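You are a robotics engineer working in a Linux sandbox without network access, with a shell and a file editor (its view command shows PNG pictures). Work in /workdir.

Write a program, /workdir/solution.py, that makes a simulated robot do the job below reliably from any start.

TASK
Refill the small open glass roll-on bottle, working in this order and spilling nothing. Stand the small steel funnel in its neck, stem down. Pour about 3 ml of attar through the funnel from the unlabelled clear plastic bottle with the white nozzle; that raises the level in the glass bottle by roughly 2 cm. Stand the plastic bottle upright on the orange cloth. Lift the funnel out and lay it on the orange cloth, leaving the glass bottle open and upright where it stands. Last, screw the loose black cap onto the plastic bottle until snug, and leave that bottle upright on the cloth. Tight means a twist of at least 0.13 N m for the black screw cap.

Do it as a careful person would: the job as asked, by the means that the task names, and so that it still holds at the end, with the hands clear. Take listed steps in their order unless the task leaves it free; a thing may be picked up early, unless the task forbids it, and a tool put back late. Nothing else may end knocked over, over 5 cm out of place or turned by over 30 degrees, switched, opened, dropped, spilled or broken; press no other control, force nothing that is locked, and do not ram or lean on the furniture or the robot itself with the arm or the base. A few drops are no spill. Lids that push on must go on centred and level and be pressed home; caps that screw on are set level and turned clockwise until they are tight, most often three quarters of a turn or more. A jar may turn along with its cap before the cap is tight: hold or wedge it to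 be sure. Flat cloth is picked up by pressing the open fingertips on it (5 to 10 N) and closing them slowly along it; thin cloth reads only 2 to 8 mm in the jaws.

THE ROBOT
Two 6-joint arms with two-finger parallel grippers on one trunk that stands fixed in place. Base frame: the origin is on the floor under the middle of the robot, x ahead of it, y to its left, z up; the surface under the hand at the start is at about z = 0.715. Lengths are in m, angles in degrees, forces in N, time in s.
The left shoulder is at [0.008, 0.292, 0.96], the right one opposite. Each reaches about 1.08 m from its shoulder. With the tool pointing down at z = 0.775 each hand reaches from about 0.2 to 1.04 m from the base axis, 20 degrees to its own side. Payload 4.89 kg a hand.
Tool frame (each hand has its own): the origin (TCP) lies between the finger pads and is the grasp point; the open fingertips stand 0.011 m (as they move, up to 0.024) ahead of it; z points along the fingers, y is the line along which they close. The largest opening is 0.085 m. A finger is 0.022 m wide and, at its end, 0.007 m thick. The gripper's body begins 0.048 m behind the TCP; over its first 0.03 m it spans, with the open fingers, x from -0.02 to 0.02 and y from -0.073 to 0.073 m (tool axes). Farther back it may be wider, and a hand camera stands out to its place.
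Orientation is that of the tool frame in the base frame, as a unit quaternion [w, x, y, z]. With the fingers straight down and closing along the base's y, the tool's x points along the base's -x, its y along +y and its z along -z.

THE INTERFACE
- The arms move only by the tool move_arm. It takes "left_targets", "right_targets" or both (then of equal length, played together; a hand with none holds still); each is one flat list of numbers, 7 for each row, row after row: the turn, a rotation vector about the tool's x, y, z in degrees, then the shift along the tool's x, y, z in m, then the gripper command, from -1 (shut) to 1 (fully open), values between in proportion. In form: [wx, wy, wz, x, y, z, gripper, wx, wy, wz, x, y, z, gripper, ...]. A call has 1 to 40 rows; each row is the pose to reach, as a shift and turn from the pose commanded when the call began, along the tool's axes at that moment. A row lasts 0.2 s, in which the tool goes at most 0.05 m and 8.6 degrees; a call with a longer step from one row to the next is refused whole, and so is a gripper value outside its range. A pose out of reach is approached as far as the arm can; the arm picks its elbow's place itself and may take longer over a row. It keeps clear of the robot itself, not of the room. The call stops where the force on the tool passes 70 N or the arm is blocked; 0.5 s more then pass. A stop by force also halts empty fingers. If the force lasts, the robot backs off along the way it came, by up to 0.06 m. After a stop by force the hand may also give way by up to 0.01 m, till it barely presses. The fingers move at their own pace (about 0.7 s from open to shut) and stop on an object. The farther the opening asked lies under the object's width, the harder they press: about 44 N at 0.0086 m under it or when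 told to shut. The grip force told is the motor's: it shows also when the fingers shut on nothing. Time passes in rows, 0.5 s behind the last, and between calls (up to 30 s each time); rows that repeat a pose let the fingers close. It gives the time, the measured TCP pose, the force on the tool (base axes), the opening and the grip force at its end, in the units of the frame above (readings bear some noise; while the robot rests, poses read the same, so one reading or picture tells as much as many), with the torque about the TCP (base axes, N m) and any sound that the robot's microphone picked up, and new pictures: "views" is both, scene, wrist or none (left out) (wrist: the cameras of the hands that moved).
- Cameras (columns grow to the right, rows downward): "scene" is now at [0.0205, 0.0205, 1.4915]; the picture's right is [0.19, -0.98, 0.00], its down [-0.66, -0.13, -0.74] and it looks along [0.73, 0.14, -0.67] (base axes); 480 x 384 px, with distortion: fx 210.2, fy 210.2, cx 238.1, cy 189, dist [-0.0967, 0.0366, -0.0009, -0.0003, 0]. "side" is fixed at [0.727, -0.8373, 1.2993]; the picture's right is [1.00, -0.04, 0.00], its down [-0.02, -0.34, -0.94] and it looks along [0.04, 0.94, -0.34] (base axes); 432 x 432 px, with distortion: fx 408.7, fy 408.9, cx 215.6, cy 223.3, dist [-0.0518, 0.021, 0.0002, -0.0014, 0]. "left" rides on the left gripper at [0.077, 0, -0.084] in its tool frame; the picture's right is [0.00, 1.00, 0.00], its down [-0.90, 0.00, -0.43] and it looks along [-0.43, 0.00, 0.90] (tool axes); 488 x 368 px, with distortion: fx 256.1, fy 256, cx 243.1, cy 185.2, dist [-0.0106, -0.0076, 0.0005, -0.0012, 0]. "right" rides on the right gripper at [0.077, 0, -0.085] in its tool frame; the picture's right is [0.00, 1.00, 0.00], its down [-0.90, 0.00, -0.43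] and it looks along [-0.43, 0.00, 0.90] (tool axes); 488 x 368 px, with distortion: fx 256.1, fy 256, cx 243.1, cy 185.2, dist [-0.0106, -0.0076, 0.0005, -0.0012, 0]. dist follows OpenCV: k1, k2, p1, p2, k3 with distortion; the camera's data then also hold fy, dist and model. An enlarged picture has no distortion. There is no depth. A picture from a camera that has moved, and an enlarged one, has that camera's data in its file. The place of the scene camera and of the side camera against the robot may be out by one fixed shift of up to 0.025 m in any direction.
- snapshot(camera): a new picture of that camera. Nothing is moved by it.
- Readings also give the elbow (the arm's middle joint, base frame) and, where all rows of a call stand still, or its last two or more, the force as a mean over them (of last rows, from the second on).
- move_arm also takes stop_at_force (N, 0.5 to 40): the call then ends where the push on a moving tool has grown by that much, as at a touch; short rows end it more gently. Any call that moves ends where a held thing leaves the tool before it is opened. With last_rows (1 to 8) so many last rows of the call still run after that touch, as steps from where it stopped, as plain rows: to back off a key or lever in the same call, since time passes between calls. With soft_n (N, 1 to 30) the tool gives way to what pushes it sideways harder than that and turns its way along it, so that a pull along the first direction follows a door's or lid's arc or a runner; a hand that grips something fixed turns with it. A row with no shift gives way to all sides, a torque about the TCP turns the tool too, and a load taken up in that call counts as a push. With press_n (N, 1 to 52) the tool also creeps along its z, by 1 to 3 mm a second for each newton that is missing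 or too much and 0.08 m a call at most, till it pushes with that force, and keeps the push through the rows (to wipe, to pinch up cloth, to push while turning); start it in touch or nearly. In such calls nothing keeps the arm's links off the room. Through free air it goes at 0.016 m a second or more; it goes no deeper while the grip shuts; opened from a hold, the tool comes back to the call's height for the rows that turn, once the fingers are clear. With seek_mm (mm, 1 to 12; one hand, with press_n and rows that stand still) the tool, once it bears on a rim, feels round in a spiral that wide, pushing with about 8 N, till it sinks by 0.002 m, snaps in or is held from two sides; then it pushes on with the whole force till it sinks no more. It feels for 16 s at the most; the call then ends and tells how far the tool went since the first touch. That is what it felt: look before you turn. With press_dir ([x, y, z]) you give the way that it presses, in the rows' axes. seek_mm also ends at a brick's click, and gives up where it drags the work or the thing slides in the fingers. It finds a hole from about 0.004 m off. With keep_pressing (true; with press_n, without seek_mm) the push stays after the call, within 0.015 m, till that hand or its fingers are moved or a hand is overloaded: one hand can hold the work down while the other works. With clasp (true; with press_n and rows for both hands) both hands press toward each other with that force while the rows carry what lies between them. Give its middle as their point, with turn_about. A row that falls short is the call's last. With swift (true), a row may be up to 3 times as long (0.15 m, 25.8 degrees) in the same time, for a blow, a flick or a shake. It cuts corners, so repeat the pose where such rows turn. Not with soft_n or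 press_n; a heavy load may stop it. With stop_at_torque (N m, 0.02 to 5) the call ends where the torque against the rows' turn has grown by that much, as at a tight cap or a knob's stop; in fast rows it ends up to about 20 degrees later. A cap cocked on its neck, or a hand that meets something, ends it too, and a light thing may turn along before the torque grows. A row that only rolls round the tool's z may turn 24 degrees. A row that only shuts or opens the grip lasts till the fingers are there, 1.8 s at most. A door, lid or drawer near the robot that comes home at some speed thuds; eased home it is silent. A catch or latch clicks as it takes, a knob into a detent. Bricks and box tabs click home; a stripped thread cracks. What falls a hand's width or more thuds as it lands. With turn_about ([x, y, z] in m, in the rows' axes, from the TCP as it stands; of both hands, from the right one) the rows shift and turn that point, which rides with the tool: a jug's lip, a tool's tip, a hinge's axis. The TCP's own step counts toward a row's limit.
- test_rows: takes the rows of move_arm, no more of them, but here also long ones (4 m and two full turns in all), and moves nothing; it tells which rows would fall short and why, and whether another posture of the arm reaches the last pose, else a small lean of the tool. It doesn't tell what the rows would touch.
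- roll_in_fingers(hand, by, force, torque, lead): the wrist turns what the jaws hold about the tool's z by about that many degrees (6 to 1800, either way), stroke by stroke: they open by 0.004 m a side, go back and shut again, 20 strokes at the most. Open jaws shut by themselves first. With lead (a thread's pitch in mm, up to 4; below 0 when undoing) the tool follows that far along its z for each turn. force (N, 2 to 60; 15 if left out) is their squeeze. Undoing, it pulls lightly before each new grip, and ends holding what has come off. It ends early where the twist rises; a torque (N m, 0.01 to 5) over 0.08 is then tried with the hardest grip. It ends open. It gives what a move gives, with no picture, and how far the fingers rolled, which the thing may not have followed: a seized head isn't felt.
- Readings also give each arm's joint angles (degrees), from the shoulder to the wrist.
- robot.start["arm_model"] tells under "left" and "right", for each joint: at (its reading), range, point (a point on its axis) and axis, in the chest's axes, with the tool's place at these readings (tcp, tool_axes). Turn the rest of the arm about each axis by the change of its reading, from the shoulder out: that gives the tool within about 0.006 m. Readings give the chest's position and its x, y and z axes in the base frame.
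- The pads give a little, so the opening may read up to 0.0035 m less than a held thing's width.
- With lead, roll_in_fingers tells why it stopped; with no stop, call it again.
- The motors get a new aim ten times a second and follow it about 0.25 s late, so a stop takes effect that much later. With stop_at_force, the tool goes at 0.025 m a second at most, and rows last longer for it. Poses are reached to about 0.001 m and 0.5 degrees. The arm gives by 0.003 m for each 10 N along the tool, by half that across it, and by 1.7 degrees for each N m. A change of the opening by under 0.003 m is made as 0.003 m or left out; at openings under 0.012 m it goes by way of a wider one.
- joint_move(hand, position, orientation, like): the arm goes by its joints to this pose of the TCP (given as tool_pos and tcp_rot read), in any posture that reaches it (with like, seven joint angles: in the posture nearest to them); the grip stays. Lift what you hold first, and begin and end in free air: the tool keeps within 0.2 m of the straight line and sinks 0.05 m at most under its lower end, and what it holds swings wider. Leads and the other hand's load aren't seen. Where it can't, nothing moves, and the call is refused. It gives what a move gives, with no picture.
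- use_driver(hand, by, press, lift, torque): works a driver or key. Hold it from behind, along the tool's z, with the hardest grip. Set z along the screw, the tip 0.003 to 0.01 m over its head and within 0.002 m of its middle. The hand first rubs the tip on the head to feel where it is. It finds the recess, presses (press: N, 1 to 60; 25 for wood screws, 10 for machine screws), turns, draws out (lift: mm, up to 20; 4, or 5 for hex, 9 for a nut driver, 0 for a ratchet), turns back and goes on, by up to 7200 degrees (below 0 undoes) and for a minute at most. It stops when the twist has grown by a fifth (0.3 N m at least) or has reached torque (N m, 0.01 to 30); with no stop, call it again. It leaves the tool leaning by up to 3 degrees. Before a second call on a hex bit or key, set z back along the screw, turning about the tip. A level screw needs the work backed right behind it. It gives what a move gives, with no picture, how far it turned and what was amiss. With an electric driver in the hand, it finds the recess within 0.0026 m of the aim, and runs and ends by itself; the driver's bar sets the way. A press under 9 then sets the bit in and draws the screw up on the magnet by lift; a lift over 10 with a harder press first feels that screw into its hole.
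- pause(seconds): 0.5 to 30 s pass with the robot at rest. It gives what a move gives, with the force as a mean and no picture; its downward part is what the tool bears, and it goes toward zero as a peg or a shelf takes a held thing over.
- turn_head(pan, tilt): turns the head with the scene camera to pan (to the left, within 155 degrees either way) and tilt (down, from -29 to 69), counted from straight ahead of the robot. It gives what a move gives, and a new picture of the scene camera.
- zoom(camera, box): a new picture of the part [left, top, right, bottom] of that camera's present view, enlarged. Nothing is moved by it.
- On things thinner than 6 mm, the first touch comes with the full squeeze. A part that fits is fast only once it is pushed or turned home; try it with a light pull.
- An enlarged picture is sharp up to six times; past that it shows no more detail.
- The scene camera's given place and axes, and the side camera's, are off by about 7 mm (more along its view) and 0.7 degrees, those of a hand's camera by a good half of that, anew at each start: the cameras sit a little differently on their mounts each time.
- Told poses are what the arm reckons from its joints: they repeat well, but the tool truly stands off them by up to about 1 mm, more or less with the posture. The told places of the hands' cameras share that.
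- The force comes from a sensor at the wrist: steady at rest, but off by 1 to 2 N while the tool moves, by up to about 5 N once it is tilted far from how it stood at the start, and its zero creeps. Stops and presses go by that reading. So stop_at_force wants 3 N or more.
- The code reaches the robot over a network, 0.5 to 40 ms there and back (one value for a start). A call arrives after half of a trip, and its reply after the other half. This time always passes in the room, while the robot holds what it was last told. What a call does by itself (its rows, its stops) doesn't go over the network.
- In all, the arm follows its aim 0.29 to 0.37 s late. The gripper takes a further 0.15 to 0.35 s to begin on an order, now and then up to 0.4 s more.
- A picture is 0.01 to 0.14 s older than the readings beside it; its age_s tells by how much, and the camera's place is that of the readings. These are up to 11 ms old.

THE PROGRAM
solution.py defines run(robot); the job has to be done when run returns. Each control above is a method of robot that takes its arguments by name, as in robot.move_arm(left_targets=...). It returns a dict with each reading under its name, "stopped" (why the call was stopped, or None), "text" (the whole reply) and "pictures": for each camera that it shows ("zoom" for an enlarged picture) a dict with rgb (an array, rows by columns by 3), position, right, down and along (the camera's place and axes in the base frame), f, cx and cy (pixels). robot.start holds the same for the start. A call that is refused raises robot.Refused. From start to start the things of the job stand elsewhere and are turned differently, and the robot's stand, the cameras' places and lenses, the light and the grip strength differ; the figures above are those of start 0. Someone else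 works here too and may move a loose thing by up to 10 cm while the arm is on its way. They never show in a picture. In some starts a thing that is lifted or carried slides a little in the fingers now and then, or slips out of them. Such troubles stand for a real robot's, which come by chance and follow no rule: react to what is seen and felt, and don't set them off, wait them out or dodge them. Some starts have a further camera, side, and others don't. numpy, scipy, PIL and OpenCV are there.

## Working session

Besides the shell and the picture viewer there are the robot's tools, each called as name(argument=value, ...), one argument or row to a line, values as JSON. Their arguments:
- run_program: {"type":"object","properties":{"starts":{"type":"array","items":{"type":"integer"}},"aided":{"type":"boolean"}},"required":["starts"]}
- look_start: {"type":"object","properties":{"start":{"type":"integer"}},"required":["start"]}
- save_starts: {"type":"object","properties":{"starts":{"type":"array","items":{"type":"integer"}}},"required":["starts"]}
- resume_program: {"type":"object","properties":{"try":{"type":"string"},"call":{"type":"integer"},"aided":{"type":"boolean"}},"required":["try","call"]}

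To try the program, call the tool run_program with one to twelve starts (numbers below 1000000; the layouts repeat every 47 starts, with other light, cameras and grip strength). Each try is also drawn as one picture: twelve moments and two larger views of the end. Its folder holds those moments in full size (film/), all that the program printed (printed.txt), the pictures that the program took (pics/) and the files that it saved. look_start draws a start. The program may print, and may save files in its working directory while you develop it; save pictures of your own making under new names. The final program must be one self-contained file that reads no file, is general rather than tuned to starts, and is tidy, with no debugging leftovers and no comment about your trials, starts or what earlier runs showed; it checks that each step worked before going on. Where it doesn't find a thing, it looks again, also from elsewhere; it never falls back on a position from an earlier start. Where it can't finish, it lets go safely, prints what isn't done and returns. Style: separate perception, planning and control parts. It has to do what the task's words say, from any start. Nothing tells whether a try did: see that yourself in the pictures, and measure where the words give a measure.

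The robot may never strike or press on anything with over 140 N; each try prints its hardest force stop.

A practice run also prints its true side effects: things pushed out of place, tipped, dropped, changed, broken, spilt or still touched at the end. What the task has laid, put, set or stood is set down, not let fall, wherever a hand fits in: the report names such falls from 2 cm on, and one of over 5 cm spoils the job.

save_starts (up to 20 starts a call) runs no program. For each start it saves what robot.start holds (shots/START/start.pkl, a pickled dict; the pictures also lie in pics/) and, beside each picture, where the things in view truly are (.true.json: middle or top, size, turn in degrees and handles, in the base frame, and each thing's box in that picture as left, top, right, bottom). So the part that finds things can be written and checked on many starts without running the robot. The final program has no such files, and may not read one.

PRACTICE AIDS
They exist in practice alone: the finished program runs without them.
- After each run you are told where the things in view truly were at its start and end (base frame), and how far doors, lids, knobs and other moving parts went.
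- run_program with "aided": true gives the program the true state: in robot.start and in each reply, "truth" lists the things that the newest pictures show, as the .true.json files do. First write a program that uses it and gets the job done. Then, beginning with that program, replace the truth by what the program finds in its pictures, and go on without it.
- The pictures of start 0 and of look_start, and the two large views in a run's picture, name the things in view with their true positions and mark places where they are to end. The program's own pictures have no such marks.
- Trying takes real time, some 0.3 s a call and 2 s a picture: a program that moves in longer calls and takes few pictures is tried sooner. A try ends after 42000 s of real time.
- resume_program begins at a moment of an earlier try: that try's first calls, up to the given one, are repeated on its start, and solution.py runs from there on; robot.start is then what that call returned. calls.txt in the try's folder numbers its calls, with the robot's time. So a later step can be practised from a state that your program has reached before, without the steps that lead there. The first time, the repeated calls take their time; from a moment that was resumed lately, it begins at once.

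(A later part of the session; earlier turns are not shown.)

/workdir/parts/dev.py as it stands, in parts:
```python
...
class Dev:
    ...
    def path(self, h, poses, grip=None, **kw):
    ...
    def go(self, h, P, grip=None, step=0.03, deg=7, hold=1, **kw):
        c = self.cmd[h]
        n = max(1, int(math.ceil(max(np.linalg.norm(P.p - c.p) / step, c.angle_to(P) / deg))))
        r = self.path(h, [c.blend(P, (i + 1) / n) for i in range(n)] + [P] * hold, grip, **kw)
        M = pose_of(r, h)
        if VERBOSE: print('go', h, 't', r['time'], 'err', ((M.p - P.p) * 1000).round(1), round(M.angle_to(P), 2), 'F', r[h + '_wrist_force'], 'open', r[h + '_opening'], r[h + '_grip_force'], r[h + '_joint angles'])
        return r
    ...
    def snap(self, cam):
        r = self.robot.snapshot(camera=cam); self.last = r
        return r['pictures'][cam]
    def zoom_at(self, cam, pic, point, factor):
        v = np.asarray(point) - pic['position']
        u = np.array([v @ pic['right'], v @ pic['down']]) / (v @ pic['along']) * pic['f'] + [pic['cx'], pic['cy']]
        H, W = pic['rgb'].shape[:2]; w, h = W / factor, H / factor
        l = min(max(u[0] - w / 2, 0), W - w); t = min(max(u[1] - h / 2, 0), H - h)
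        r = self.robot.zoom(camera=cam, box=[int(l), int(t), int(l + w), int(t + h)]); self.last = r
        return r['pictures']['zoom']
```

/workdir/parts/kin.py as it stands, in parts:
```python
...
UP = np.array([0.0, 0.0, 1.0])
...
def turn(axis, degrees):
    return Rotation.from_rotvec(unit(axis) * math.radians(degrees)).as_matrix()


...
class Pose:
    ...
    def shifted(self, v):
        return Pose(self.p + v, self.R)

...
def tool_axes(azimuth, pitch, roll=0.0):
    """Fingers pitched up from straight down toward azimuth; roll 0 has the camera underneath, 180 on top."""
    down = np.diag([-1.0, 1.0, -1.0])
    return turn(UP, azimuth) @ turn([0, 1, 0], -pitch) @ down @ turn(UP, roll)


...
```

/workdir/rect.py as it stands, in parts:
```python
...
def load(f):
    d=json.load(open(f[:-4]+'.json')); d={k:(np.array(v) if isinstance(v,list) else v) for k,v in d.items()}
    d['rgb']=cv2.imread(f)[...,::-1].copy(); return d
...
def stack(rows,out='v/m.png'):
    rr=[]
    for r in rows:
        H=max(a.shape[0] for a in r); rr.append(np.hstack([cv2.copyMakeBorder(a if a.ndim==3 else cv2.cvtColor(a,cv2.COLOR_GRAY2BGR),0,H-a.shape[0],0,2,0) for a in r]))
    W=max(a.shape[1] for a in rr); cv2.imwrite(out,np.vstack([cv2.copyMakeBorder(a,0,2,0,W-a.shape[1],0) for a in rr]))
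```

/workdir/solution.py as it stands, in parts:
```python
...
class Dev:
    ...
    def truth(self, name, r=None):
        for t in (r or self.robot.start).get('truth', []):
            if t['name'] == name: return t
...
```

resume_program(
  try="010_start40",
  call=18,
  aided=true,
)

```text
start 40: the program ran to its end; ended at 51 s after 27 calls; force stops 0; side effects: musk bottle is still touched; musk bottle/cap is still touched; picture: runs/011_start40/film.png
truly, at the start (base frame, m): small steel funnel middle [0.937, -0.135, 0.865], turned 109.0 degrees; roll-on bottle middle [0.805, -0.015, 0.878], turned -112.0 degrees; cloth-covered stand middle [0.871, 0.013, 0.78], turned -90.0 degrees; plain plastic bottle middle [0.881, 0.14, 0.891], turned -122.0 degrees; orange cloth top [0.875, 0.005, 0.845], turned -90.0 degrees
truly, at the end (base frame, m): small steel funnel middle [0.937, -0.135, 0.865], turned 109.0 degrees; roll-on bottle middle [0.805, -0.015, 0.878], turned -112.0 degrees; cloth-covered stand middle [0.871, 0.013, 0.78], turned -90.0 degrees; plain plastic bottle middle [0.87, 0.069, 0.891], turned -122.0 degrees; orange cloth top [0.875, 0.005, 0.845], turned -90.0 degrees; black screw cap middle [0.869, 0.069, 0.942], turned -142.0 degrees; white nozzle middle [0.869, 0.069, 0.937], turned -122.0 degrees; roller plug middle [0.895, -0.001, 0.851], turned 136.0 degrees; syringe plunger middle [0.634, 0.154, 0.724], slid to -0.0 (shut 0.0, open 0.058); syringe middle [0.635, 0.172, 0.724], turned -96.0 degrees; black screw cap middle [0.77, 0.38, 0.808], turned -87.0 degrees; attar stock bottle middle [0.77, 0.38, 0.761], turned -87.0 degrees; felt pen middle [0.564, 0.161, 0.719], turned 8.0 degrees; roller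 plug middle [0.596, 0.299, 0.725], turned 14.0 degrees; tester card middle [0.57, -0.14, 0.715], turned -86.0 degrees; steel plug dish middle [0.575, 0.305, 0.723], turned -90.0 degrees
truly, parts that move: syringe plunger slides from 0 (shut) to 58 (open) mm: -0 at the start, -0 to -0 on the way, -0 at the end; atomiser button slides from 0 (shut) to 6 (open) mm: -0 at the start, -0 to -0 on the way, -0 at the end
s [0.8651, 0.0692, 0.9678] [2.6, -0.7, -0.3] [0.11, 0.38, 0.09] [-2.2, 2.4, -3.5] [-0.29, -0.41, -0.04] [] 
12 [0.8651, 0.0693, 0.9666] [2.1, -0.3, -0.5] [0.07, 0.31, 0.07] [-2.3, 2.3, -3.7] [-0.32, -0.43, -0.02] [([0.87, 0.07, 0.953], -89.0, 0)] 
14 [0.8651, 0.0692, 0.9646] [2.3, -0.1, 0.2] [0.03, 0.37, 0.07] [-2.4, 2.3, -3.4] [-0.28, -0.4, -0.01] [([0.87, 0.07, 0.95], -89.0, 0)] 
16 [0.865, 0.0693, 0.9634] [2.1, 0.0, 1.2] [0.01, 0.29, 0.05] [-2.4, 2.4, -4.3] [-0.3, -0.43, -0.03] [([0.87, 0.07, 0.95], -89.0, 0)] 
18 [0.8649, 0.0693, 0.9634] [2.4, 0.0, 3.6] [0.01, 0.28, 0.06] [-2.4, 2.5, -4.7] [-0.3, -0.46, -0.04] [([0.87, 0.07, 0.95], -89.0, 0)] 
20 [0.8648, 0.0693, 0.9634] [2.4, -0.1, 6.6] [-0.01, 0.2, 0.05] [-1.7, 2.3, -4.9] [-0.36, -0.43, -0.03] [([0.87, 0.07, 0.949], -89.0, 0)] 
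22 [0.8648, 0.0693, 0.9633] [2.6, -0.2, 9.2] [-0.02, 0.22, 0.06] [-1.7, 2.7, -5.3] [-0.31, -0.39, -0.05] [([0.87, 0.07, 0.949], -89.0, 0)] 
24 [0.8648, 0.0694, 0.9633] [1.8, -0.4, 11.9] [-0.06, 0.22, 0.05] [-1.2, 2.6, -5.7] [-0.25, -0.41, -0.04] [([0.87, 0.07, 0.949], -89.0, 1)] 
26 [0.8648, 0.0695, 0.9632] [1.4, -0.9, 14.9] [-0.04, 0.16, 0.06] [-1.8, 2.9, -5.9] [-0.25, -0.44, -0.01] [([0.87, 0.07, 0.949], -89.0, 1)] 
turn [0.8648, 0.0702, 0.9562] [2.2, -0.4, 5.0] [0.02, 0.35, 0.06] [-3.4, 1.4, -4.6] [-0.26, -0.4, -0.01] [([0.87, 0.07, 0.942], -104.0, 0)] 
turn [0.865, 0.0714, 0.956] [1.5, 0.0, 5.7] [-0.02, 0.27, 0.04] [-3.3, 1.2, -5.1] [-0.25, -0.47, -0.04] [([0.87, 0.07, 0.942], -119.0, 0)] 
turn [0.8654, 0.0725, 0.9558] [0.5, 0.8, 4.5] [-0.08, 0.11, 0.02] [-2.6, 1.2, -4.0] [-0.21, -0.34, -0.15] [([0.87, 0.069, 0.942], -134.0, 0)] 
turn [0.8646, 0.0723, 0.956] [4.6, 4.0, 5.9] [-0.08, 0.03, 0.0] [-4.2, -0.3, -3.9] [-0.14, -0.51, -0.12] [([0.869, 0.069, 0.942], -142.0, 0)]
```

```bash
cd /workdir; tail -2 runs/011_start40/calls.txt
cat > e7.py <<'E'
def gcmd(w): return w / 0.0425 - 1
def run(robot):
    d = Dev(robot); d.grip = {'right': gcmd(0.02), 'left': gcmd(0.038)}
    b2 = np.array([0.87, 0.07, 0.845]); pl = d.snap('left')
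    def show(tag, r, pic=True):
        ts = []
        if pic:
            d.zoom_at('left', pl, b2 + [0, 0, 0.095], 2.5)
            ts = [(t['centre'][2], t['yaw'], t['tilt']) for t in d.last['truth'] if t['name'] in ('black screw cap', 'plain plastic bottle') and abs(t['centre'][1] - b2[1]) < 0.1]
        print(tag, r['right_wrist_force'], r['right_moment'], r['left_wrist_force'], r['left_moment'], r['right_opening'], r['right_grip_force'], ts, [l for l in r['text'].split('\n') if not l.startswith(('left', 'right', 'chest', 'head', 'time'))])
    show('s', robot.pause(seconds=2))
    d.go('right', d.cmd['right'], grip=gcmd(0.036), hold=2)
    show('open', robot.pause(seconds=2))
    c = np.array([0.8695, 0.0693, 0.942])
    def G(az):
        R = tool_axes(az, 25, 0); return Pose(c + [0, 0, 0.003] - R[:, 2] * 0.012, R)
    az = -40
    for k in range(2):
        d.path('right', [G(a) for a in np.linspace(az, 45, 13)])
        show('back', robot.pause(seconds=1), False)
        d.go('right', d.cmd['right'], grip=gcmd(0.016), hold=3)
        show('shut', robot.pause(seconds=1))
        for az in (30, 15, 0, -15, -30):
            d.path('right', [G(az + 10), G(az + 5), G(az)])
            show(az, robot.pause(seconds=1))
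        d.go('right', d.cmd['right'], grip=gcmd(0.036), hold=2)
        show('open', robot.pause(seconds=1))
E
cat parts/kin.py parts/dev.py e7.py > solution.py
```

```text
44 51.0 s move_arm
45 51.0 s zoom
```

resume_program(
  try="011_start40",
  call=45,
  aided=true,
)

```text
start 40: the program ran to its end; ended at 106 s after 52 calls; force stops 0; side effects: musk bottle is still touched; musk bottle/cap is still touched; picture: runs/012_start40/film.png
truly, at the start (base frame, m): small steel funnel middle [0.937, -0.135, 0.865], turned 109.0 degrees; roll-on bottle middle [0.805, -0.015, 0.878], turned -112.0 degrees; cloth-covered stand middle [0.871, 0.013, 0.78], turned -90.0 degrees; plain plastic bottle middle [0.881, 0.14, 0.891], turned -122.0 degrees; orange cloth top [0.875, 0.005, 0.845], turned -90.0 degrees
truly, at the end (base frame, m): small steel funnel middle [0.937, -0.135, 0.865], turned 109.0 degrees; roll-on bottle middle [0.805, -0.015, 0.878], turned -112.0 degrees; cloth-covered stand middle [0.871, 0.013, 0.78], turned -90.0 degrees; plain plastic bottle middle [0.87, 0.069, 0.892], turned -122.0 degrees; orange cloth top [0.875, 0.005, 0.845], turned -90.0 degrees; black screw cap middle [0.871, 0.068, 0.942], turned 169.0 degrees; white nozzle middle [0.871, 0.068, 0.938], turned -122.0 degrees; roller plug middle [0.895, -0.001, 0.851], turned 136.0 degrees; syringe plunger middle [0.634, 0.154, 0.724], slid to -0.0 (shut 0.0, open 0.058); syringe middle [0.635, 0.172, 0.724], turned -96.0 degrees; black screw cap middle [0.77, 0.38, 0.808], turned -87.0 degrees; attar stock bottle middle [0.77, 0.38, 0.761], turned -87.0 degrees; felt pen middle [0.564, 0.161, 0.719], turned 8.0 degrees; roller plug middle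 [0.596, 0.299, 0.725], turned 14.0 degrees; steel plug dish middle [0.575, 0.305, 0.723], turned -90.0 degrees; roller plug middle [0.587, 0.323, 0.725], turned 81.0 degrees
truly, parts that move: syringe plunger slides from 0 (shut) to 58 (open) mm: -0 at the start, -0 to -0 on the way, -0 at the end
s [4.3, 4.0, 5.4] [-0.08, 0.0, 0.01] [-4.5, -0.2, -3.8] [-0.12, -0.48, -0.16] 0.0252 20.4 [(0.891, -122.0, 0), (0.942, -142.0, 0)] []
open [0.6, 1.0, 0.0] [-0.1, 0.08, -0.05] [-1.1, 2.5, -2.4] [-0.23, -0.26, -0.13] 0.0364 0.1 [(0.891, -122.0, 0), (0.942, -142.0, 0)] []
back [0.7, 0.9, 0.2] [-0.09, 0.13, -0.05] [-1.0, 2.2, -2.2] [-0.21, -0.25, -0.11] 0.0364 0.0 [] []
shut [2.2, 3.4, 0.2] [-0.03, 0.03, 0.01] [-3.3, -0.8, -2.3] [-0.18, -0.35, -0.11] 0.0252 16.4 [(0.891, -122.0, 0), (0.942, -142.0, 0)] []
30 [3.7, 5.3, 1.8] [-0.03, -0.07, 0.03] [-4.6, -1.2, -2.2] [-0.08, -0.45, -0.19] 0.0252 16.8 [(0.891, -122.0, 1), (0.942, -143.0, 1)] []
15 [6.0, 5.4, 2.1] [-0.09, -0.13, 0.05] [-6.7, -1.9, -2.6] [-0.03, -0.49, -0.11] 0.0252 16.7 [(0.891, -122.0, 1), (0.942, -144.0, 1)] []
0 [7.3, 6.0, 1.8] [-0.08, -0.12, 0.05] [-8.6, -2.4, -2.5] [0.06, -0.61, -0.14] 0.0252 16.7 [(0.891, -122.0, 1), (0.942, -146.0, 1)] []
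-15 [8.9, 7.2, 3.0] [-0.03, -0.19, 0.05] [-9.7, -3.2, -2.4] [0.08, -0.65, -0.14] 0.0252 16.6 [(0.891, -122.0, 1), (0.942, -147.0, 1)] []
-30 [10.2, 7.7, 3.3] [-0.1, -0.18, 0.03] [-10.8, -3.7, -2.5] [0.08, -0.67, -0.15] 0.0252 16.5 [(0.891, -122.0, 2), (0.942, -148.0, 2)] []
open [0.3, 1.3, -0.5] [-0.13, 0.01, -0.05] [-2.0, 1.6, -3.1] [-0.25, -0.38, -0.02] 0.0367 0.1 [(0.891, -122.0, 1), (0.942, -147.0, 1)] []
back [2.7, -0.9, -1.0] [0.19, 0.36, 0.17] [-1.8, 2.3, -2.6] [-0.24, -0.32, -0.07] 0.0364 0.1 [] []
shut [2.4, 0.2, -0.9] [0.28, 0.37, 0.21] [-1.5, 1.6, -3.0] [-0.24, -0.32, -0.12] 0.0259 20.0 [(0.891, -122.0, 1), (0.942, -117.0, 1)] []
30 [0.3, 2.5, 1.5] [0.33, 0.49, 0.23] [1.2, -1.3, -3.6] [-0.25, -0.34, -0.18] 0.0259 19.0 [(0.891, -122.0, 1), (0.942, -132.0, 1)] []
15 [-0.1, 5.3, 1.0] [0.28, 0.39, 0.17] [0.8, -4.2, -3.5] [-0.12, -0.37, -0.02] 0.0259 19.7 [(0.891, -122.0, 1), (0.942, -147.0, 1)] []
0 [0.2, 6.9, 1.5] [0.1, 0.27, 0.14] [-0.2, -6.0, -3.1] [0.03, -0.39, -0.06] 0.0259 19.5 [(0.891, -122.0, 2), (0.942, -162.0, 2)] []
-15 [0.4, 11.6, 1.3] [0.11, 0.17, 0.1] [-1.7, -8.8, -3.0] [0.12, -0.5, -0.02] 0.0259 20.0 [(0.892, -123.0, 2), (0.942, -176.0, 2)] []
-30 [2.9, 12.6, 1.0] [0.14, 0.09, 0.12] [-4.3, -10.1, -2.3] [0.13, -0.55, -0.11] 0.0259 19.7 [(0.892, -123.0, 3), (0.942, 169.0, 3)] []
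open [1.3, 3.4, -1.2] [-0.13, 0.12, -0.02] [-2.6, -0.7, -1.4] [-0.12, -0.39, -0.03] 0.0364 1.0 [(0.892, -122.0, 2), (0.942, 169.0, 2)] []
```

```bash
cd /workdir; tail -1 runs/012_start40/calls.txt
cat > e8.py <<'E'
def gcmd(w): return w / 0.0425 - 1
def run(robot):
    d = Dev(robot); d.grip = {'right': gcmd(0.036), 'left': gcmd(0.038)}
    d.go('right', d.cmd['right'].shifted([0, 0, 0.05]), grip=gcmd(0.05))
    d.go('right', Pose([0.75, -0.1, 1.05], tool_axes(20, 0, 0)))
    b2 = np.array([0.87, 0.07, 0.845]); b3 = np.array([0.80, -0.01, 0.93])
    L = d.cmd['left']
    d.go('left', L.shifted([0, 0, 0.085])); d.go('left', L.shifted(b3 - b2))
    pl = d.snap('left')
    def show(tag, r):
        d.zoom_at('left', pl, b3 + [0, 0, 0.095], 2.5)
        ts = [t for t in d.last['truth'] if t['name'] in ('black screw cap', 'plain plastic bottle') and abs(t['centre'][1] - b3[1]) < 0.1]
        print(tag, r['right_tool_pos'], r['right_wrist_force'], r['right_moment'][2], r['left_moment'][2], r['right_opening'], r['right_grip_force'], [(t['centre'][2], t['yaw'], t['tilt']) for t in ts], [l for l in r['text'].split('\n') if not l.startswith(('left', 'right', 'chest', 'head', 'time'))])
        return ts
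    c = [t for t in show('s', d.r) if 'cap' in t['name']][0]['centre']
    G = Pose(np.array(c) + [0, 0, 0.015], tool_axes(55, 0, 0))
    d.go('right', G.shifted([0, 0, 0.04])); show('at', d.go('right', G, grip=gcmd(0.038), step=0.01))
    for k in range(4):
        r = robot.roll_in_fingers(hand='right', by=180, force=15, torque=0.2, lead=3)
        show('roll %s %s' % (r['time'], r['right_joint angles'][-1]), r)
E
cat parts/kin.py parts/dev.py e8.py > solution.py
```

```text
97 105.9 s zoom
```

resume_program(
  try="012_start40",
  call=97,
  aided=true,
)

```text
start 40: the program ran to its end; ended at 201 s after 17 calls; force stops 0; side effects: musk bottle is still touched; picture: runs/013_start40/film.png
truly, at the start (base frame, m): small steel funnel middle [0.937, -0.135, 0.865], turned 109.0 degrees; roll-on bottle middle [0.805, -0.015, 0.878], turned -112.0 degrees; cloth-covered stand middle [0.871, 0.013, 0.78], turned -90.0 degrees; plain plastic bottle middle [0.881, 0.14, 0.891], turned -122.0 degrees; orange cloth top [0.875, 0.005, 0.845], turned -90.0 degrees
truly, at the end (base frame, m): small steel funnel middle [0.937, -0.135, 0.865], turned 109.0 degrees; roll-on bottle middle [0.805, -0.015, 0.878], turned -112.0 degrees; cloth-covered stand middle [0.871, 0.013, 0.78], turned -90.0 degrees; plain plastic bottle middle [0.797, -0.007, 0.969], turned -111.0 degrees; orange cloth top [0.875, 0.005, 0.845], turned -90.0 degrees; black screw cap middle [0.797, -0.007, 1.017], turned -163.0 degrees; white nozzle middle [0.797, -0.007, 1.015], turned -111.0 degrees; roller plug middle [0.895, -0.001, 0.851], turned 136.0 degrees; syringe plunger middle [0.634, 0.154, 0.724], slid to -0.0 (shut 0.0, open 0.058); syringe middle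 [0.635, 0.172, 0.724], turned -96.0 degrees; tester card middle [0.57, -0.14, 0.715], turned -86.0 degrees; felt pen middle [0.564, 0.161, 0.719], turned 8.0 degrees; tester card middle [0.58, -0.24, 0.715], turned -95.0 degrees; atomiser button middle [0.79, -0.39, 0.813], slid to -0.0 (shut 0.0, open 0.006); black screw cap middle [0.77, 0.38, 0.808], turned -87.0 degrees; rose water atomiser middle [0.79, -0.39, 0.758], turned -90.0 degrees
truly, parts that move: syringe plunger slides from 0 (shut) to 58 (open) mm: -0 at the start, -0 to -0 on the way, -0 at the end; atomiser button slides from 0 (shut) to 6 (open) mm: -0 at the start, -0 to -0 on the way, -0 at the end
s [0.7479, -0.1022, 1.0137] [0.0, 0.6, -0.5] 0.0 -0.12 0.05 0.0 [(0.979, -110.0, 12), (1.029, -119.0, 12)] []
at [0.8009, -0.0138, 1.014] [-3.6, 2.2, 13.2] 0.04 -0.12 0.04 3.8 [(0.965, -111.0, 1), (1.017, -121.0, 1)] []
roll 147.5 92.2 [0.7973, -0.0062, 1.0199] [0.1, 0.0, -0.5] -0.01 -0.07 0.038 0.0 [(0.969, -111.0, 0), (1.019, 51.0, 0)] ['fingers rolled: 180.0', 'strokes: 5']
roll 161.0 124.7 [0.7968, -0.0064, 1.0201] [0.2, 0.4, -0.3] 0.0 -0.07 0.0389 0.1 [(0.969, -111.0, 0), (1.019, 18.0, 0)] ['fingers rolled: 26.0', 'strokes: 2', 'stopped: the twist at the wrist rose to the torque asked for']
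roll 186.6 39.0 [0.7973, -0.0062, 1.0201] [-0.7, 0.3, 0.0] 0.0 -0.05 0.0392 0.1 [(0.969, -111.0, 1), (1.017, -121.0, 1)] ['fingers rolled: 93.0', 'strokes: 3', 'stopped: the twist at the wrist rose to the torque asked for']
roll 200.9 19.7 [0.7973, -0.0062, 1.0202] [-0.8, 0.5, -0.3] 0.02 0.0 0.038 0.1 [(0.969, -111.0, 1), (1.017, -163.0, 1)] ['fingers rolled: 33.0', 'strokes: 2', 'stopped: the twist at the wrist rose to the torque asked for']
```

```bash
cd /workdir; tail -1 runs/013_start40/calls.txt
cat > e9.py <<'E'
def gcmd(w): return w / 0.0425 - 1
def run(robot):
    d = Dev(robot); d.grip = {'right': gcmd(0.038), 'left': gcmd(0.038)}
    b3 = np.array([0.797, -0.007, 0.923])
    pl = d.snap('left')
    def show(tag, r):
        d.zoom_at('left', pl, b3 + [0, 0, 0.095], 2.5)
        ts = {t['name'][0]: t for t in d.last['truth'] if t['name'] in ('black screw cap', 'plain plastic bottle') and abs(t['centre'][1] - b3[1]) < 0.1}
        print(tag, r['right_joint angles'][-1], r['right_wrist_force'], r['right_moment'][2], r['left_moment'][2], r['right_grip_force'], 'dz', round(ts['b']['centre'][2] - ts['p']['centre'][2], 3), 'cap', ts['b']['yaw'], 'bot', ts['p']['yaw'], [l for l in r['text'].split('\n') if not l.startswith(('left', 'right', 'chest', 'head', 'time'))])
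    show('s', robot.pause(seconds=1))
    for w in (0.021, 0.0):
        S = d.cmd['right']
        d.go('right', Pose(S.p, S.R @ turn(UP, -90)), grip=gcmd(0.04))
        d.go('right', d.cmd['right'], grip=gcmd(w), hold=3)
        show('shut', robot.pause(seconds=1))
        for k in range(9):
            S = d.cmd['right']
            show(k, d.go('right', Pose(S.p, S.R @ turn(UP, 15)), hold=3))
        d.go('right', d.cmd['right'], grip=gcmd(0.04), hold=3)
        show('open', robot.pause(seconds=1))
E
cat parts/kin.py parts/dev.py e9.py > solution.py
```

```text
114 200.9 s zoom
```

resume_program(
  try="013_start40",
  call=114,
  aided=true,
)

```text
start 40: the program ran to its end; ended at 259 s after 53 calls; force stops 0; side effects: musk bottle is still touched; picture: runs/014_start40/film.png
truly, at the start (base frame, m): small steel funnel middle [0.937, -0.135, 0.865], turned 109.0 degrees; roll-on bottle middle [0.805, -0.015, 0.878], turned -112.0 degrees; cloth-covered stand middle [0.871, 0.013, 0.78], turned -90.0 degrees; plain plastic bottle middle [0.881, 0.14, 0.891], turned -122.0 degrees; orange cloth top [0.875, 0.005, 0.845], turned -90.0 degrees
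truly, at the end (base frame, m): small steel funnel middle [0.937, -0.135, 0.865], turned 109.0 degrees; roll-on bottle middle [0.805, -0.015, 0.878], turned -112.0 degrees; cloth-covered stand middle [0.871, 0.013, 0.78], turned -90.0 degrees; plain plastic bottle middle [0.797, -0.008, 0.968], turned 160.0 degrees; orange cloth top [0.875, 0.005, 0.845], turned -90.0 degrees; black screw cap middle [0.798, -0.008, 1.016], turned 100.0 degrees; roller plug middle [0.895, -0.001, 0.851], turned 136.0 degrees; syringe plunger middle [0.634, 0.154, 0.724], slid to -0.0 (shut 0.0, open 0.058); syringe middle [0.635, 0.172, 0.724], turned -96.0 degrees; tester card middle [0.57, -0.14, 0.715], turned -86.0 degrees; felt pen middle [0.564, 0.161, 0.719], turned 8.0 degrees; tester card middle [0.58, -0.24, 0.715], turned -95.0 degrees; atomiser button middle [0.79, -0.39, 0.813], slid to -0.0 (shut 0.0, open 0.006); black screw cap middle [0.77, 0.38, 0.808], turned -87.0 degrees; rose water atomiser middle [0.79, -0.39, 0.758], turned -90.0 degrees; roller plug middle [0.596, 0.299, 0.725], turned 14.0 degrees
truly, parts that move: syringe plunger slides from 0 (shut) to 58 (open) mm: -0 at the start, -0 to -0 on the way, -0 at the end; atomiser button slides from 0 (shut) to 6 (open) mm: -0 at the start, -0 to -0 on the way, -0 at the end
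s 19.7 [-0.6, 0.4, -0.4] 0.02 -0.03 0.1 dz 0.048 cap -163.0 bot -111.0 []
shut -70.1 [-0.9, 0.1, -0.6] 0.0 0.0 19.7 dz 0.048 cap -163.0 bot -111.0 []
0 -56.3 [-1.8, -0.8, -0.5] 0.44 -0.43 20.1 dz 0.048 cap -173.0 bot -113.0 []
1 -40.8 [-2.9, -1.0, -0.4] 0.36 -0.4 20.1 dz 0.048 cap 174.0 bot -126.0 []
2 -25.5 [-0.4, 2.5, -0.8] 0.29 -0.29 20.6 dz 0.047 cap 174.0 bot -126.0 []
3 -10.6 [-3.2, 0.9, 0.0] 0.35 -0.29 20.0 dz 0.047 cap 174.0 bot -126.0 []
4 4.6 [-1.6, -0.5, -0.3] 0.18 -0.19 20.4 dz 0.047 cap 163.0 bot -138.0 []
5 19.3 [1.5, 0.1, 0.1] 0.38 -0.3 20.8 dz 0.048 cap 158.0 bot -143.0 []
6 34.3 [-2.6, -0.1, -0.1] 0.22 -0.27 20.8 dz 0.048 cap 158.0 bot -142.0 []
7 49.0 [-0.7, -1.3, -0.3] 0.45 -0.51 20.2 dz 0.047 cap 156.0 bot -144.0 []
8 64.1 [-3.9, 0.8, -0.3] 0.37 -0.52 20.9 dz 0.048 cap 142.0 bot -158.0 []
open 65.1 [0.1, 0.3, 0.0] 0.0 -0.04 0.1 dz 0.048 cap 142.0 bot -158.0 []
shut -25.1 [-4.1, 3.2, 0.5] -0.01 -0.06 20.9 dz 0.048 cap 142.0 bot -158.0 []
0 -11.0 [-4.3, 1.6, 0.9] 0.39 -0.43 21.0 dz 0.048 cap 140.0 bot -161.0 []
1 4.1 [2.0, 1.3, 0.7] 0.38 -0.4 20.6 dz 0.048 cap 129.0 bot -172.0 []
2 19.4 [-3.1, 0.2, 1.1] 0.32 -0.42 20.9 dz 0.048 cap 127.0 bot -173.0 []
3 34.5 [2.2, 0.0, 2.6] 0.27 -0.32 20.4 dz 0.048 cap 127.0 bot -173.0 []
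4 49.0 [-1.9, 0.9, 2.0] 0.38 -0.42 21.1 dz 0.048 cap 125.0 bot -175.0 []
5 64.6 [1.1, -1.9, 0.8] 0.25 -0.31 20.8 dz 0.048 cap 125.0 bot -175.0 []
6 79.2 [-2.9, -0.3, 0.9] 0.43 -0.43 20.9 dz 0.048 cap 123.0 bot -177.0 []
7 94.2 [-3.4, -0.5, 0.5] 0.4 -0.42 20.7 dz 0.048 cap 110.0 bot 170.0 []
8 109.2 [-0.8, -1.3, -0.4] 0.32 -0.28 20.8 dz 0.048 cap 100.0 bot 159.0 []
open 109.7 [0.0, 0.0, -0.8] 0.02 -0.03 0.1 dz 0.048 cap 100.0 bot 160.0 []
```

```bash
cd /workdir
mkdir -p src; cat > src/a_geometry.py <<'E'
"""Refill a roll-on bottle through a funnel, then cap the bottle that was poured from.

The parts are: geometry, perception (pictures to poses), planning (poses to safe paths),
control (paths to robot calls) and the job, which runs and checks the steps in their order.
"""
import itertools
import math

import cv2
import numpy as np
from scipy.optimize import least_squares, minimize
from scipy.spatial.distance import cdist
from scipy.spatial.transform import Rotation

# ======================================================================================
# Geometry
# ======================================================================================

HANDS = ("left", "right")
UP = np.array([0.0, 0.0, 1.0])


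class Trouble(Exception):
    """A step cannot go on as planned."""


def other(hand):
    return HANDS[hand == "left"]


def side_of(hand):
    return 1.0 if hand == "left" else -1.0


def norm(v):
    return math.sqrt(float(np.dot(v, v)))


def unit(v):
    return np.asarray(v, float) / norm(v)


def cross(a, b):
    return np.array([a[1] * b[2] - a[2] * b[1], a[2] * b[0] - a[0] * b[2], a[0] * b[1] - a[1] * b[0]])


def flat(v):
    return np.array([v[0], v[1], 0.0])


def spin(vector):
    """Rotation matrix of a rotation vector in radians."""
    return cv2.Rodrigues(np.array(vector, float))[0]


def turn(axis, degrees):
    return spin(unit(axis) * math.radians(degrees))


def angle_between(a, b):
    return math.degrees(math.atan2(norm(cross(a, b)), float(np.dot(a, b))))


def swing(a, b):
    """The shortest rotation that takes direction a to direction b."""
    axis = cross(a, b)
    return turn(axis if norm(axis) > 1e-9 else across(a)[0], angle_between(a, b))


def across(axis):
    """Two unit vectors at right angles to the axis and to each other."""
    u = unit(cross(axis, (1.0, 0.0, 0.0) if abs(axis[0]) < 0.8 else (0.0, 1.0, 0.0)))
    return u, cross(unit(axis), u)


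def heading(azimuth, elevation=0.0):
    a, e = math.radians(azimuth), math.radians(elevation)
    return np.array([math.cos(a) * math.cos(e), math.sin(a) * math.cos(e), math.sin(e)])


def azimuth_of(v):
    return math.degrees(math.atan2(v[1], v[0]))


def wrap(degrees):
    return (degrees + 180.0) % 360.0 - 180.0


class Pose:
    """A place p and a rotation matrix R. For a thing, p is its foot and z runs along its axis."""

    def __init__(self, p, R=np.eye(3)):
        self.p, self.R = np.array(p, float), np.array(R, float)

    def __mul__(self, inner):
        return Pose(self.at(inner.p), self.R @ inner.R)

    @property
    def z(self):
        return self.R[:, 2]

    @property
    def tilt(self):
        return angle_between(self.z, UP)

    def inv(self):
        return Pose(-self.R.T @ self.p, self.R.T)

    def at(self, points):
        return np.asarray(points, float) @ self.R.T + self.p

    def local(self, points):
        return (np.asarray(points, float) - self.p) @ self.R

    def along(self, length):
        return self.p + length * self.z

    def shifted(self, v):
        return Pose(self.p + v, self.R)

    def raised(self, height):
        return self.shifted(height * UP)

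    def turned(self, R, about):
        return Pose(about + R @ (self.p - about), R @ self.R)

    def rotvec(self):
        return Rotation.from_matrix(self.R).as_rotvec()

    def angle_to(self, goal):
        return math.degrees(math.acos(min(1.0, max(-1.0, (np.sum(self.R * goal.R) - 1) / 2))))

    def line_to(self, goal, step=0.02, degrees=6.0):
        """Evenly spaced poses from here (left out) to the goal."""
        count = max(1, math.ceil(max(norm(goal.p - self.p) / step, self.angle_to(goal) / degrees)))
        w = (self.inv() * goal).rotvec()
        return [Pose(self.p + t * (goal.p - self.p), self.R @ spin(t * w)) for t in np.arange(1, count + 1) / count]


def tool_axes(azimuth, pitch, roll=0.0):
    """Fingers swung up from straight down by pitch; roll 0 has the camera underneath, 180 on top."""
    return turn(UP, azimuth) @ turn((0, 1, 0), -pitch) @ np.diag([-1.0, 1.0, -1.0]) @ turn(UP, roll)

E
cat > src/c1_kinematics.py <<'E'

# ======================================================================================
# Planning: kinematics and clearances
# ======================================================================================

FULL_OPENING = 0.085


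class Arm:
    """Closed-form kinematics of one arm. The left arm is the mirror image of the right one."""

    def __init__(self, start, hand):
        model = start["arm_model"][hand]
        points, axes = np.array(model["point"]), np.array(model["axis"])
        n = unit(axes[1])
        self.mirror = np.array([1.0, -side_of(hand), 1.0])
        self.base = points[0] + start["chest position"]
        self.upper, self.fore = (norm(v - n * (v @ n)) for v in (points[3] - points[1], points[4] - points[3]))
        self.offset = abs((points[5] - points[0]) @ n)
        self.link = abs((points[6] - points[5]) @ unit(axes[5]))
        self.tool = abs((model["tcp"] - points[5]) @ unit(axes[6]))
        self.low, self.high = (np.delete(model["range"], 2, 0) + [4.0, -4.0]).T

    def solve(self, pose, flipped):
        """Joint angles that reach the pose with some travel to spare, or None."""
        z, x = self.mirror * pose.z, self.mirror * pose.R[:, 0]
        wrist = self.mirror * (pose.p - self.base) - self.tool * z
        radius = math.hypot(wrist[0], wrist[1])
        if radius < 2 * self.offset:
            return None
        q1 = math.atan2(wrist[1], wrist[0]) - math.asin(self.offset / radius)
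        ahead, n = np.array([math.cos(q1), math.sin(q1), 0.0]), np.array([-math.sin(q1), math.cos(q1), 0.0])
        link = cross(z, n)
        sine = -norm(link) if flipped else norm(link)
        if abs(sine) < 0.3:
            return None
        link /= sine
        end = wrist - self.link * link
        out, up = end @ ahead, end[2]
        cosine = (out ** 2 + up ** 2 - self.upper ** 2 - self.fore ** 2) / (2 * self.upper * self.fore)
        if abs(cosine) > 0.985:
            return None
        q3 = math.acos(cosine)
        q2 = math.atan2(out, up) - math.atan2(self.fore * math.sin(q3), self.upper + self.fore * cosine)
        q4 = q2 + q3 + math.pi / 2 - math.atan2(link @ ahead, link[2])
        q = np.degrees([q1, q2, q3, q4, math.atan2(sine, z @ n), math.atan2(cross(x, link) @ z, -link @ x)])
        middle = (self.low[3] + self.high[3]) / 2
        q[3] = middle + wrap(q[3] - middle)
        return q if np.all(q > self.low) and np.all(q < self.high) else None

    def forward(self, q):
        """The tool's pose and the corners of the arm from the shoulder to the wrist."""
        q1, q2, q3, q4, q5, q6 = np.radians(q)
        ahead, n = np.array([math.cos(q1), math.sin(q1), 0.0]), np.array([-math.sin(q1), math.cos(q1), 0.0])
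        upper, fore, link = (math.sin(a) * ahead + math.cos(a) * UP for a in (q2, q2 + q3, q2 + q3 - q4 + math.pi / 2))
        z = math.cos(q5) * n + math.sin(q5) * cross(n, link)
        x = -math.cos(q6) * link - math.sin(q6) * cross(z, link)
        steps = [self.offset * n, self.upper * upper, -self.offset * n, self.fore * fore, self.offset * n,
                 self.link * link, self.tool * z]
        corners = np.cumsum(steps, 0) * self.mirror + self.base
        x, z = self.mirror * x, self.mirror * z
        return Pose(corners[-1], np.column_stack([x, cross(z, x), z])), corners

    def spare(self, q):
        """How much farther the arm could stretch."""
        return self.upper + self.fore - math.sqrt(self.upper ** 2 + self.fore ** 2
                                                  + 2 * self.upper * self.fore * math.cos(math.radians(q[2])))

    def bearing(self, point):
        """The azimuth of the arm's own plane when it reaches for the point."""
        v = self.mirror * (point - self.base)
        return self.mirror[1] * (azimuth_of(v) - math.degrees(math.asin(self.offset / norm(flat(v)))))


# Balls that cover an arm: the link, the place along it and the radius.
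ARM_BALLS = np.array([(0, 0.6, 0.06), (0, 0.8, 0.06), (0, 1, 0.07), (1, 1, 0.07), (2, 0.2, 0.05), (2, 0.35, 0.05),
                      (2, 0.5, 0.05), (2, 0.65, 0.05), (2, 0.8, 0.05), (2, 1, 0.06), (3, 0.5, 0.05), (3, 1, 0.06),
                      (4, 0.5, 0.048), (4, 1, 0.06), (5, 0.17, 0.043)])


def arm_balls(corners):
    link, part = ARM_BALLS[:, 0].astype(int), ARM_BALLS[:, 1:2]
    return corners[link] * (1 - part) + corners[link + 1] * part, ARM_BALLS[:, 2]


def hand_boxes(opening):
    """Boxes in tool axes that cover the hand, as low and high corners; the fingers come first."""
    y = opening / 2
    s = 0.013 * (1 - (max(opening - 0.008, 0.0) / 0.077) ** 2)
    wide = 0.062 + 0.15 * opening
    boxes = []
    for low, high in (((-0.011, y, s - 0.026), (0.011, y + 0.014, s + 0.011)),
                      ((-0.016, y, s - 0.045), (0.016, y + 0.034, s - 0.026)),
                      ((-0.02, y, -0.05), (0.02, min(y + 0.044, wide), s - 0.045))):
        boxes += [(low, high), ((low[0], -high[1], low[2]), (high[0], -low[1], high[2]))]
    boxes += [((-0.02, -wide, -0.098), (0.02, wide, -0.048)),
              ((-0.036, -0.036, -0.19), (0.036, 0.036, -0.096)),
              ((-0.054, -0.017, -0.122), (-0.03, 0.017, -0.08)),
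              ((0.036, -0.014, -0.124), (0.1, 0.014, -0.08))]
    return np.array(boxes).transpose(1, 0, 2)


def hand_points(opening, spacing):
    """Points on the edges and faces of the hand's boxes."""
    grids = [np.meshgrid(*(np.linspace(a, b, 2 + int((b - a) / spacing)) for a, b in zip(low, high)))
             for low, high in zip(*hand_boxes(opening))]
    return np.vstack([np.stack(g, -1).reshape(-1, 3) for g in grids])


def box_distance(points, low, high):
    """Signed distance from each point to the nearest box."""
    d = np.maximum(low - points[:, None], points[:, None] - high)
    return (np.sqrt((np.maximum(d, 0) ** 2).sum(2)) + np.minimum(d.max(2), 0)).min(1)

E
cat > t.py <<'E'
import pickle
exec(open('src/a_geometry.py').read()); exec(open('src/c1_kinematics.py').read())
d=pickle.load(open('shots/24/start.pkl','rb'))
import time
for h in HANDS:
    A=Arm(d,h); print(A.solve(Pose(d[h+'_tool_pos'],tool_axes(0,0)),False).round(1),d[h+'_joint angles'], A.bearing(np.array([0.9,0,0.9])))
    for fl in (False,True):
        P=Pose([0.9,0.02,0.9],tool_axes(10,70,140)); t=time.time(); q=A.solve(P,fl); Q,c=A.forward(q); print(q.round(1),norm(Q.p-P.p),Q.angle_to(P),A.spare(q),time.time()-t)
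print(len(hand_points(0.04,0.015)))
E
python3 t.py; grep -ho '"name": "[a-z -]*"' shots/*/pics/*.true.json | sort | uniq -c
```

```text
[-1.1 -1.4 82.6 81.2 90.  -1.1] [-1.1, -1.4, 0.0, 82.6, 81.1, 90.0, -1.1] -18.370282109287555
[  25.3   66.8   60.1  192.9  122.9 -126.4] 1.615809017446043e-16 0.0 0.10970241003262426 0.0001270771026611328
[  25.3   68.6   27.5  -18.  -122.9   53.6] 1.1739862079479962e-16 0.0 0.02335270015539659 8.368492126464844e-05
[-50.1 -19.1  99.7  80.6  90.  -50.1] [-50.1, -19.1, 0.0, 99.7, 80.6, 90.0, -50.1] 18.36124321732174
[ 22.5  65.1  64.5 199.2 101.8 144.3] 2.4885876471244096e-16 0.0 0.1259817495320491 6.937980651855469e-05
[  22.5   61.8   40.7   -8.  -101.8  -35.7] 1.3279418682041632e-16 0.0 0.05090842323243372 6.127357482910156e-05
868
      4 "name": "atomiser button"
      8 "name": "black screw cap"
    200 "name": "cloth-covered stand"
      4 "name": "felt pen"
     48 "name": "gold cap"
    200 "name": "orange cloth"
    200 "name": "plain plastic bottle"
    200 "name": "roll-on bottle"
     88 "name": "roller plug"
      8 "name": "small glass beaker"
    200 "name": "small steel funnel"
     16 "name": "steel plug dish"
     16 "name": "tester card"
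     28 "name": "white nozzle"
```

```bash
cd /workdir; cat > collect.py <<'E'
import pickle
def pose_of(r, h):
    q = r[h + '_tcp_rot']
    return Pose(r[h + '_tool_pos'], Rotation.from_quat([q[1], q[2], q[3], q[0]]).as_matrix())
def cam_of(p):
    return Pose(p['position'], Rotation.from_matrix(np.column_stack([p['right'], p['down'], p['along']])).as_matrix())
def look_pose(mount, target, azimuth, elevation, distance, roll, lean=16):
    ray = heading(azimuth, -elevation)
    right = heading(azimuth + 90)
    R = turn(ray, roll) @ turn(right, -lean) @ np.column_stack([right, cross(ray, right), ray])
    return Pose(target - distance * ray, R) * mount.inv()
def run(robot):
    st = robot.start; A = {h: Arm(st, h) for h in HANDS}
    cmd = {h: pose_of(st, h) for h in HANDS}; home = dict(cmd)
    mount = {h: cmd[h].inv() * cam_of(st['pictures'][h]) for h in HANDS}
    C = np.array([t for t in st['truth'] if t['name'] == 'orange cloth'][0]['top']) + np.append(np.random.default_rng(int(st['left_tool_pos'][0]*1e4)).uniform(-0.015, 0.015, 2), 0)
    def go(h, P):
        q0, q1 = A[h].solve(cmd[h], False), A[h].solve(P, False)
        P0 = cmd[h]; n = int(max(np.abs(q1 - q0).max() / 4.5, norm(P.p - P0.p) / 0.025)) + 2
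        poses = [A[h].forward(q0 + (q1 - q0) * t)[0] for t in np.arange(1, n + 1) / n] + [P]
        while poses:
            part, poses = poses[:40], poses[40:]; rows = []
            for Q in part:
                D = cmd[h].inv() * Q; rows += [*np.degrees(D.rotvec()), *D.p, 1.0]
            r = robot.move_arm(**{h + '_targets': [float(x) for x in rows]}); cmd[h] = part[-1]
        e = norm(pose_of(r, h).p - P.p)
        if e > 0.002 or r['stopped']: print('short', e, r['text'][-200:])
        return r
    views = []; truth = {}
    corners = np.array([C + [x, y, z] for x in (-0.13, 0.13) for y in (-0.22, 0.22) for z in (0, 0.07)])
    for h in HANDS:
        s = side_of(h); p0 = st['pictures'][h]
        go(other(h), Pose([0.5, -s * 0.35, 1.2], tool_axes(0, 0)))
        for k, (a, e, d, roll) in enumerate(((50, 45, 0.36, 0), (10, 38, 0.36, 0), (30, 55, 0.36, 80))):
            P = look_pose(mount[h], C, -s * a, e, d, -s * roll)
            if A[h].solve(P, False) is None: print('no ik', h, k); continue
            r = go(h, P); T = pose_of(r, h)
            v = (T * mount[h]).local(corners); u = v[:, :2] / v[:, 2:] * p0['f'] + [p0['cx'], p0['cy']]
            H, W = p0['rgb'].shape[:2]; lo = np.maximum(u.min(0), 0); hi = np.minimum(u.max(0), [W, H * 0.75])
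            size = np.array([W, H]) / 2
            n = np.ceil((hi - lo) / size - 0.25).astype(int)
            for i in range(n[0]):
                for j in range(n[1]):
                    c = lo + (hi - lo) * (np.array([i, j]) + 0.5) / n
                    tl = np.clip(c - size / 2, 0, np.array([W, H]) - size).astype(int)
                    z = robot.zoom(camera=h, box=[int(tl[0]), int(tl[1]), int(tl[0] + size[0]), int(tl[1] + size[1])])
                    views.append(dict(hand=h, k=k, tool=(T.p, T.R), pic=z['pictures']['zoom']))
                    for t in z['truth']:
                        if t['name'] not in truth or ('centre' in t and norm(t['centre'] - C) < norm(truth[t['name']]['centre'] - C)): truth[t['name']] = t
    pickle.dump(dict(views=views, truth=truth, start=st, C=C), open('survey.pkl', 'wb'))
    print(len(views))
E
cat src/a_geometry.py src/c1_kinematics.py collect.py > solution.py
```

```text
(no output)
```

run_program(
  starts=[0,18],
  aided=true,
)

```text
start 0: the program ran to its end; ended at 30 s after 24 calls; force stops 0; side effects: none; picture: runs/015_start0/film.png
truly, at the start (base frame, m): small steel funnel middle [0.981, -0.125, 0.865], turned 48.0 degrees; roll-on bottle middle [0.918, -0.121, 0.878], turned -180.0 degrees; cloth-covered stand middle [0.971, -0.037, 0.78], turned -90.0 degrees; plain plastic bottle middle [1.005, 0.009, 0.891], turned -51.0 degrees; orange cloth top [0.975, -0.045, 0.845], turned -90.0 degrees
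truly, at the end (base frame, m): small steel funnel middle [0.981, -0.125, 0.865], turned 48.0 degrees; roll-on bottle middle [0.918, -0.121, 0.878], turned -180.0 degrees; cloth-covered stand middle [0.971, -0.037, 0.78], turned -90.0 degrees; plain plastic bottle middle [1.005, 0.009, 0.891], turned -51.0 degrees; orange cloth top [0.975, -0.045, 0.845], turned -90.0 degrees; white nozzle middle [1.005, 0.009, 0.937], turned -51.0 degrees; roller plug middle [0.995, -0.051, 0.851], turned 136.0 degrees; black screw cap middle [0.943, 0.006, 0.858], turned -90.0 degrees; atomiser button middle [0.89, -0.44, 0.813], slid to -0.0 (shut 0.0, open 0.006); rose water atomiser middle [0.89, -0.44, 0.758], turned -90.0 degrees; tester card middle [0.67, -0.19, 0.715], turned -86.0 degrees; tester card middle [0.68, -0.29, 0.715], turned -95.0 degrees; glass stirring rod middle [1.04, -0.455, 0.775], turned -90.0 degrees; steel tumbler middle [1.04, -0.44, 0.75], turned -90.0 degrees; oil pump middle [1.026, -0.565, 0.904], slid to -0.0 (shut 0.0, open 0.013)
truly, parts that move: syringe plunger slides from 0 (shut) to 58 (open) mm: -0 at the start, -0 to -0 on the way, -0 at the end; atomiser button slides from 0 (shut) to 6 (open) mm: -0 at the start, -0 to -0 on the way, -0 at the end; oil pump slides from 0 (shut) to 13 (open) mm: -0 at the start, -0 to -0 on the way, -0 at the end
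16

start 18: the program ran to its end; ended at 30 s after 24 calls; force stops 0; side effects: none; picture: runs/015_start18/film.png
truly, at the start (base frame, m): small steel funnel middle [0.809, -0.05, 0.854], turned -133.0 degrees; roll-on bottle middle [0.903, -0.089, 0.878], turned 2.0 degrees; cloth-covered stand middle [0.921, 0.013, 0.78], turned -90.0 degrees; plain plastic bottle middle [0.92, 0.09, 0.891], turned -90.0 degrees; orange cloth top [0.925, 0.005, 0.845], turned -90.0 degrees
truly, at the end (base frame, m): small steel funnel middle [0.809, -0.05, 0.854], turned -133.0 degrees; roll-on bottle middle [0.903, -0.089, 0.878], turned 2.0 degrees; cloth-covered stand middle [0.921, 0.013, 0.78], turned -90.0 degrees; plain plastic bottle middle [0.92, 0.09, 0.891], turned -90.0 degrees; orange cloth top [0.925, 0.005, 0.845], turned -90.0 degrees; white nozzle middle [0.92, 0.09, 0.937], turned -90.0 degrees; roller plug middle [0.945, -0.001, 0.851], turned 136.0 degrees; black screw cap middle [0.893, 0.057, 0.858], turned -90.0 degrees; atomiser button middle [0.84, -0.39, 0.813], slid to -0.0 (shut 0.0, open 0.006); rose water atomiser middle [0.84, -0.39, 0.758], turned -90.0 degrees; tester card middle [0.62, -0.14, 0.715], turned -86.0 degrees; tester card middle [0.63, -0.24, 0.715], turned -95.0 degrees; glass stirring rod middle [0.99, -0.405, 0.775], turned -90.0 degrees; oil pump middle [0.976, -0.515, 0.904], slid to -0.0 (shut 0.0, open 0.013); steel tumbler middle [0.99, -0.39, 0.75], turned -90.0 degrees
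truly, parts that move: syringe plunger slides from 0 (shut) to 58 (open) mm: -0 at the start, -0 to -0 on the way, -0 at the end; atomiser button slides from 0 (shut) to 6 (open) mm: -0 at the start, -0 to -0 on the way, -0 at the end; oil pump slides from 0 (shut) to 13 (open) mm: -0 at the start, -0 to -0 on the way, -0 at the end
16
```

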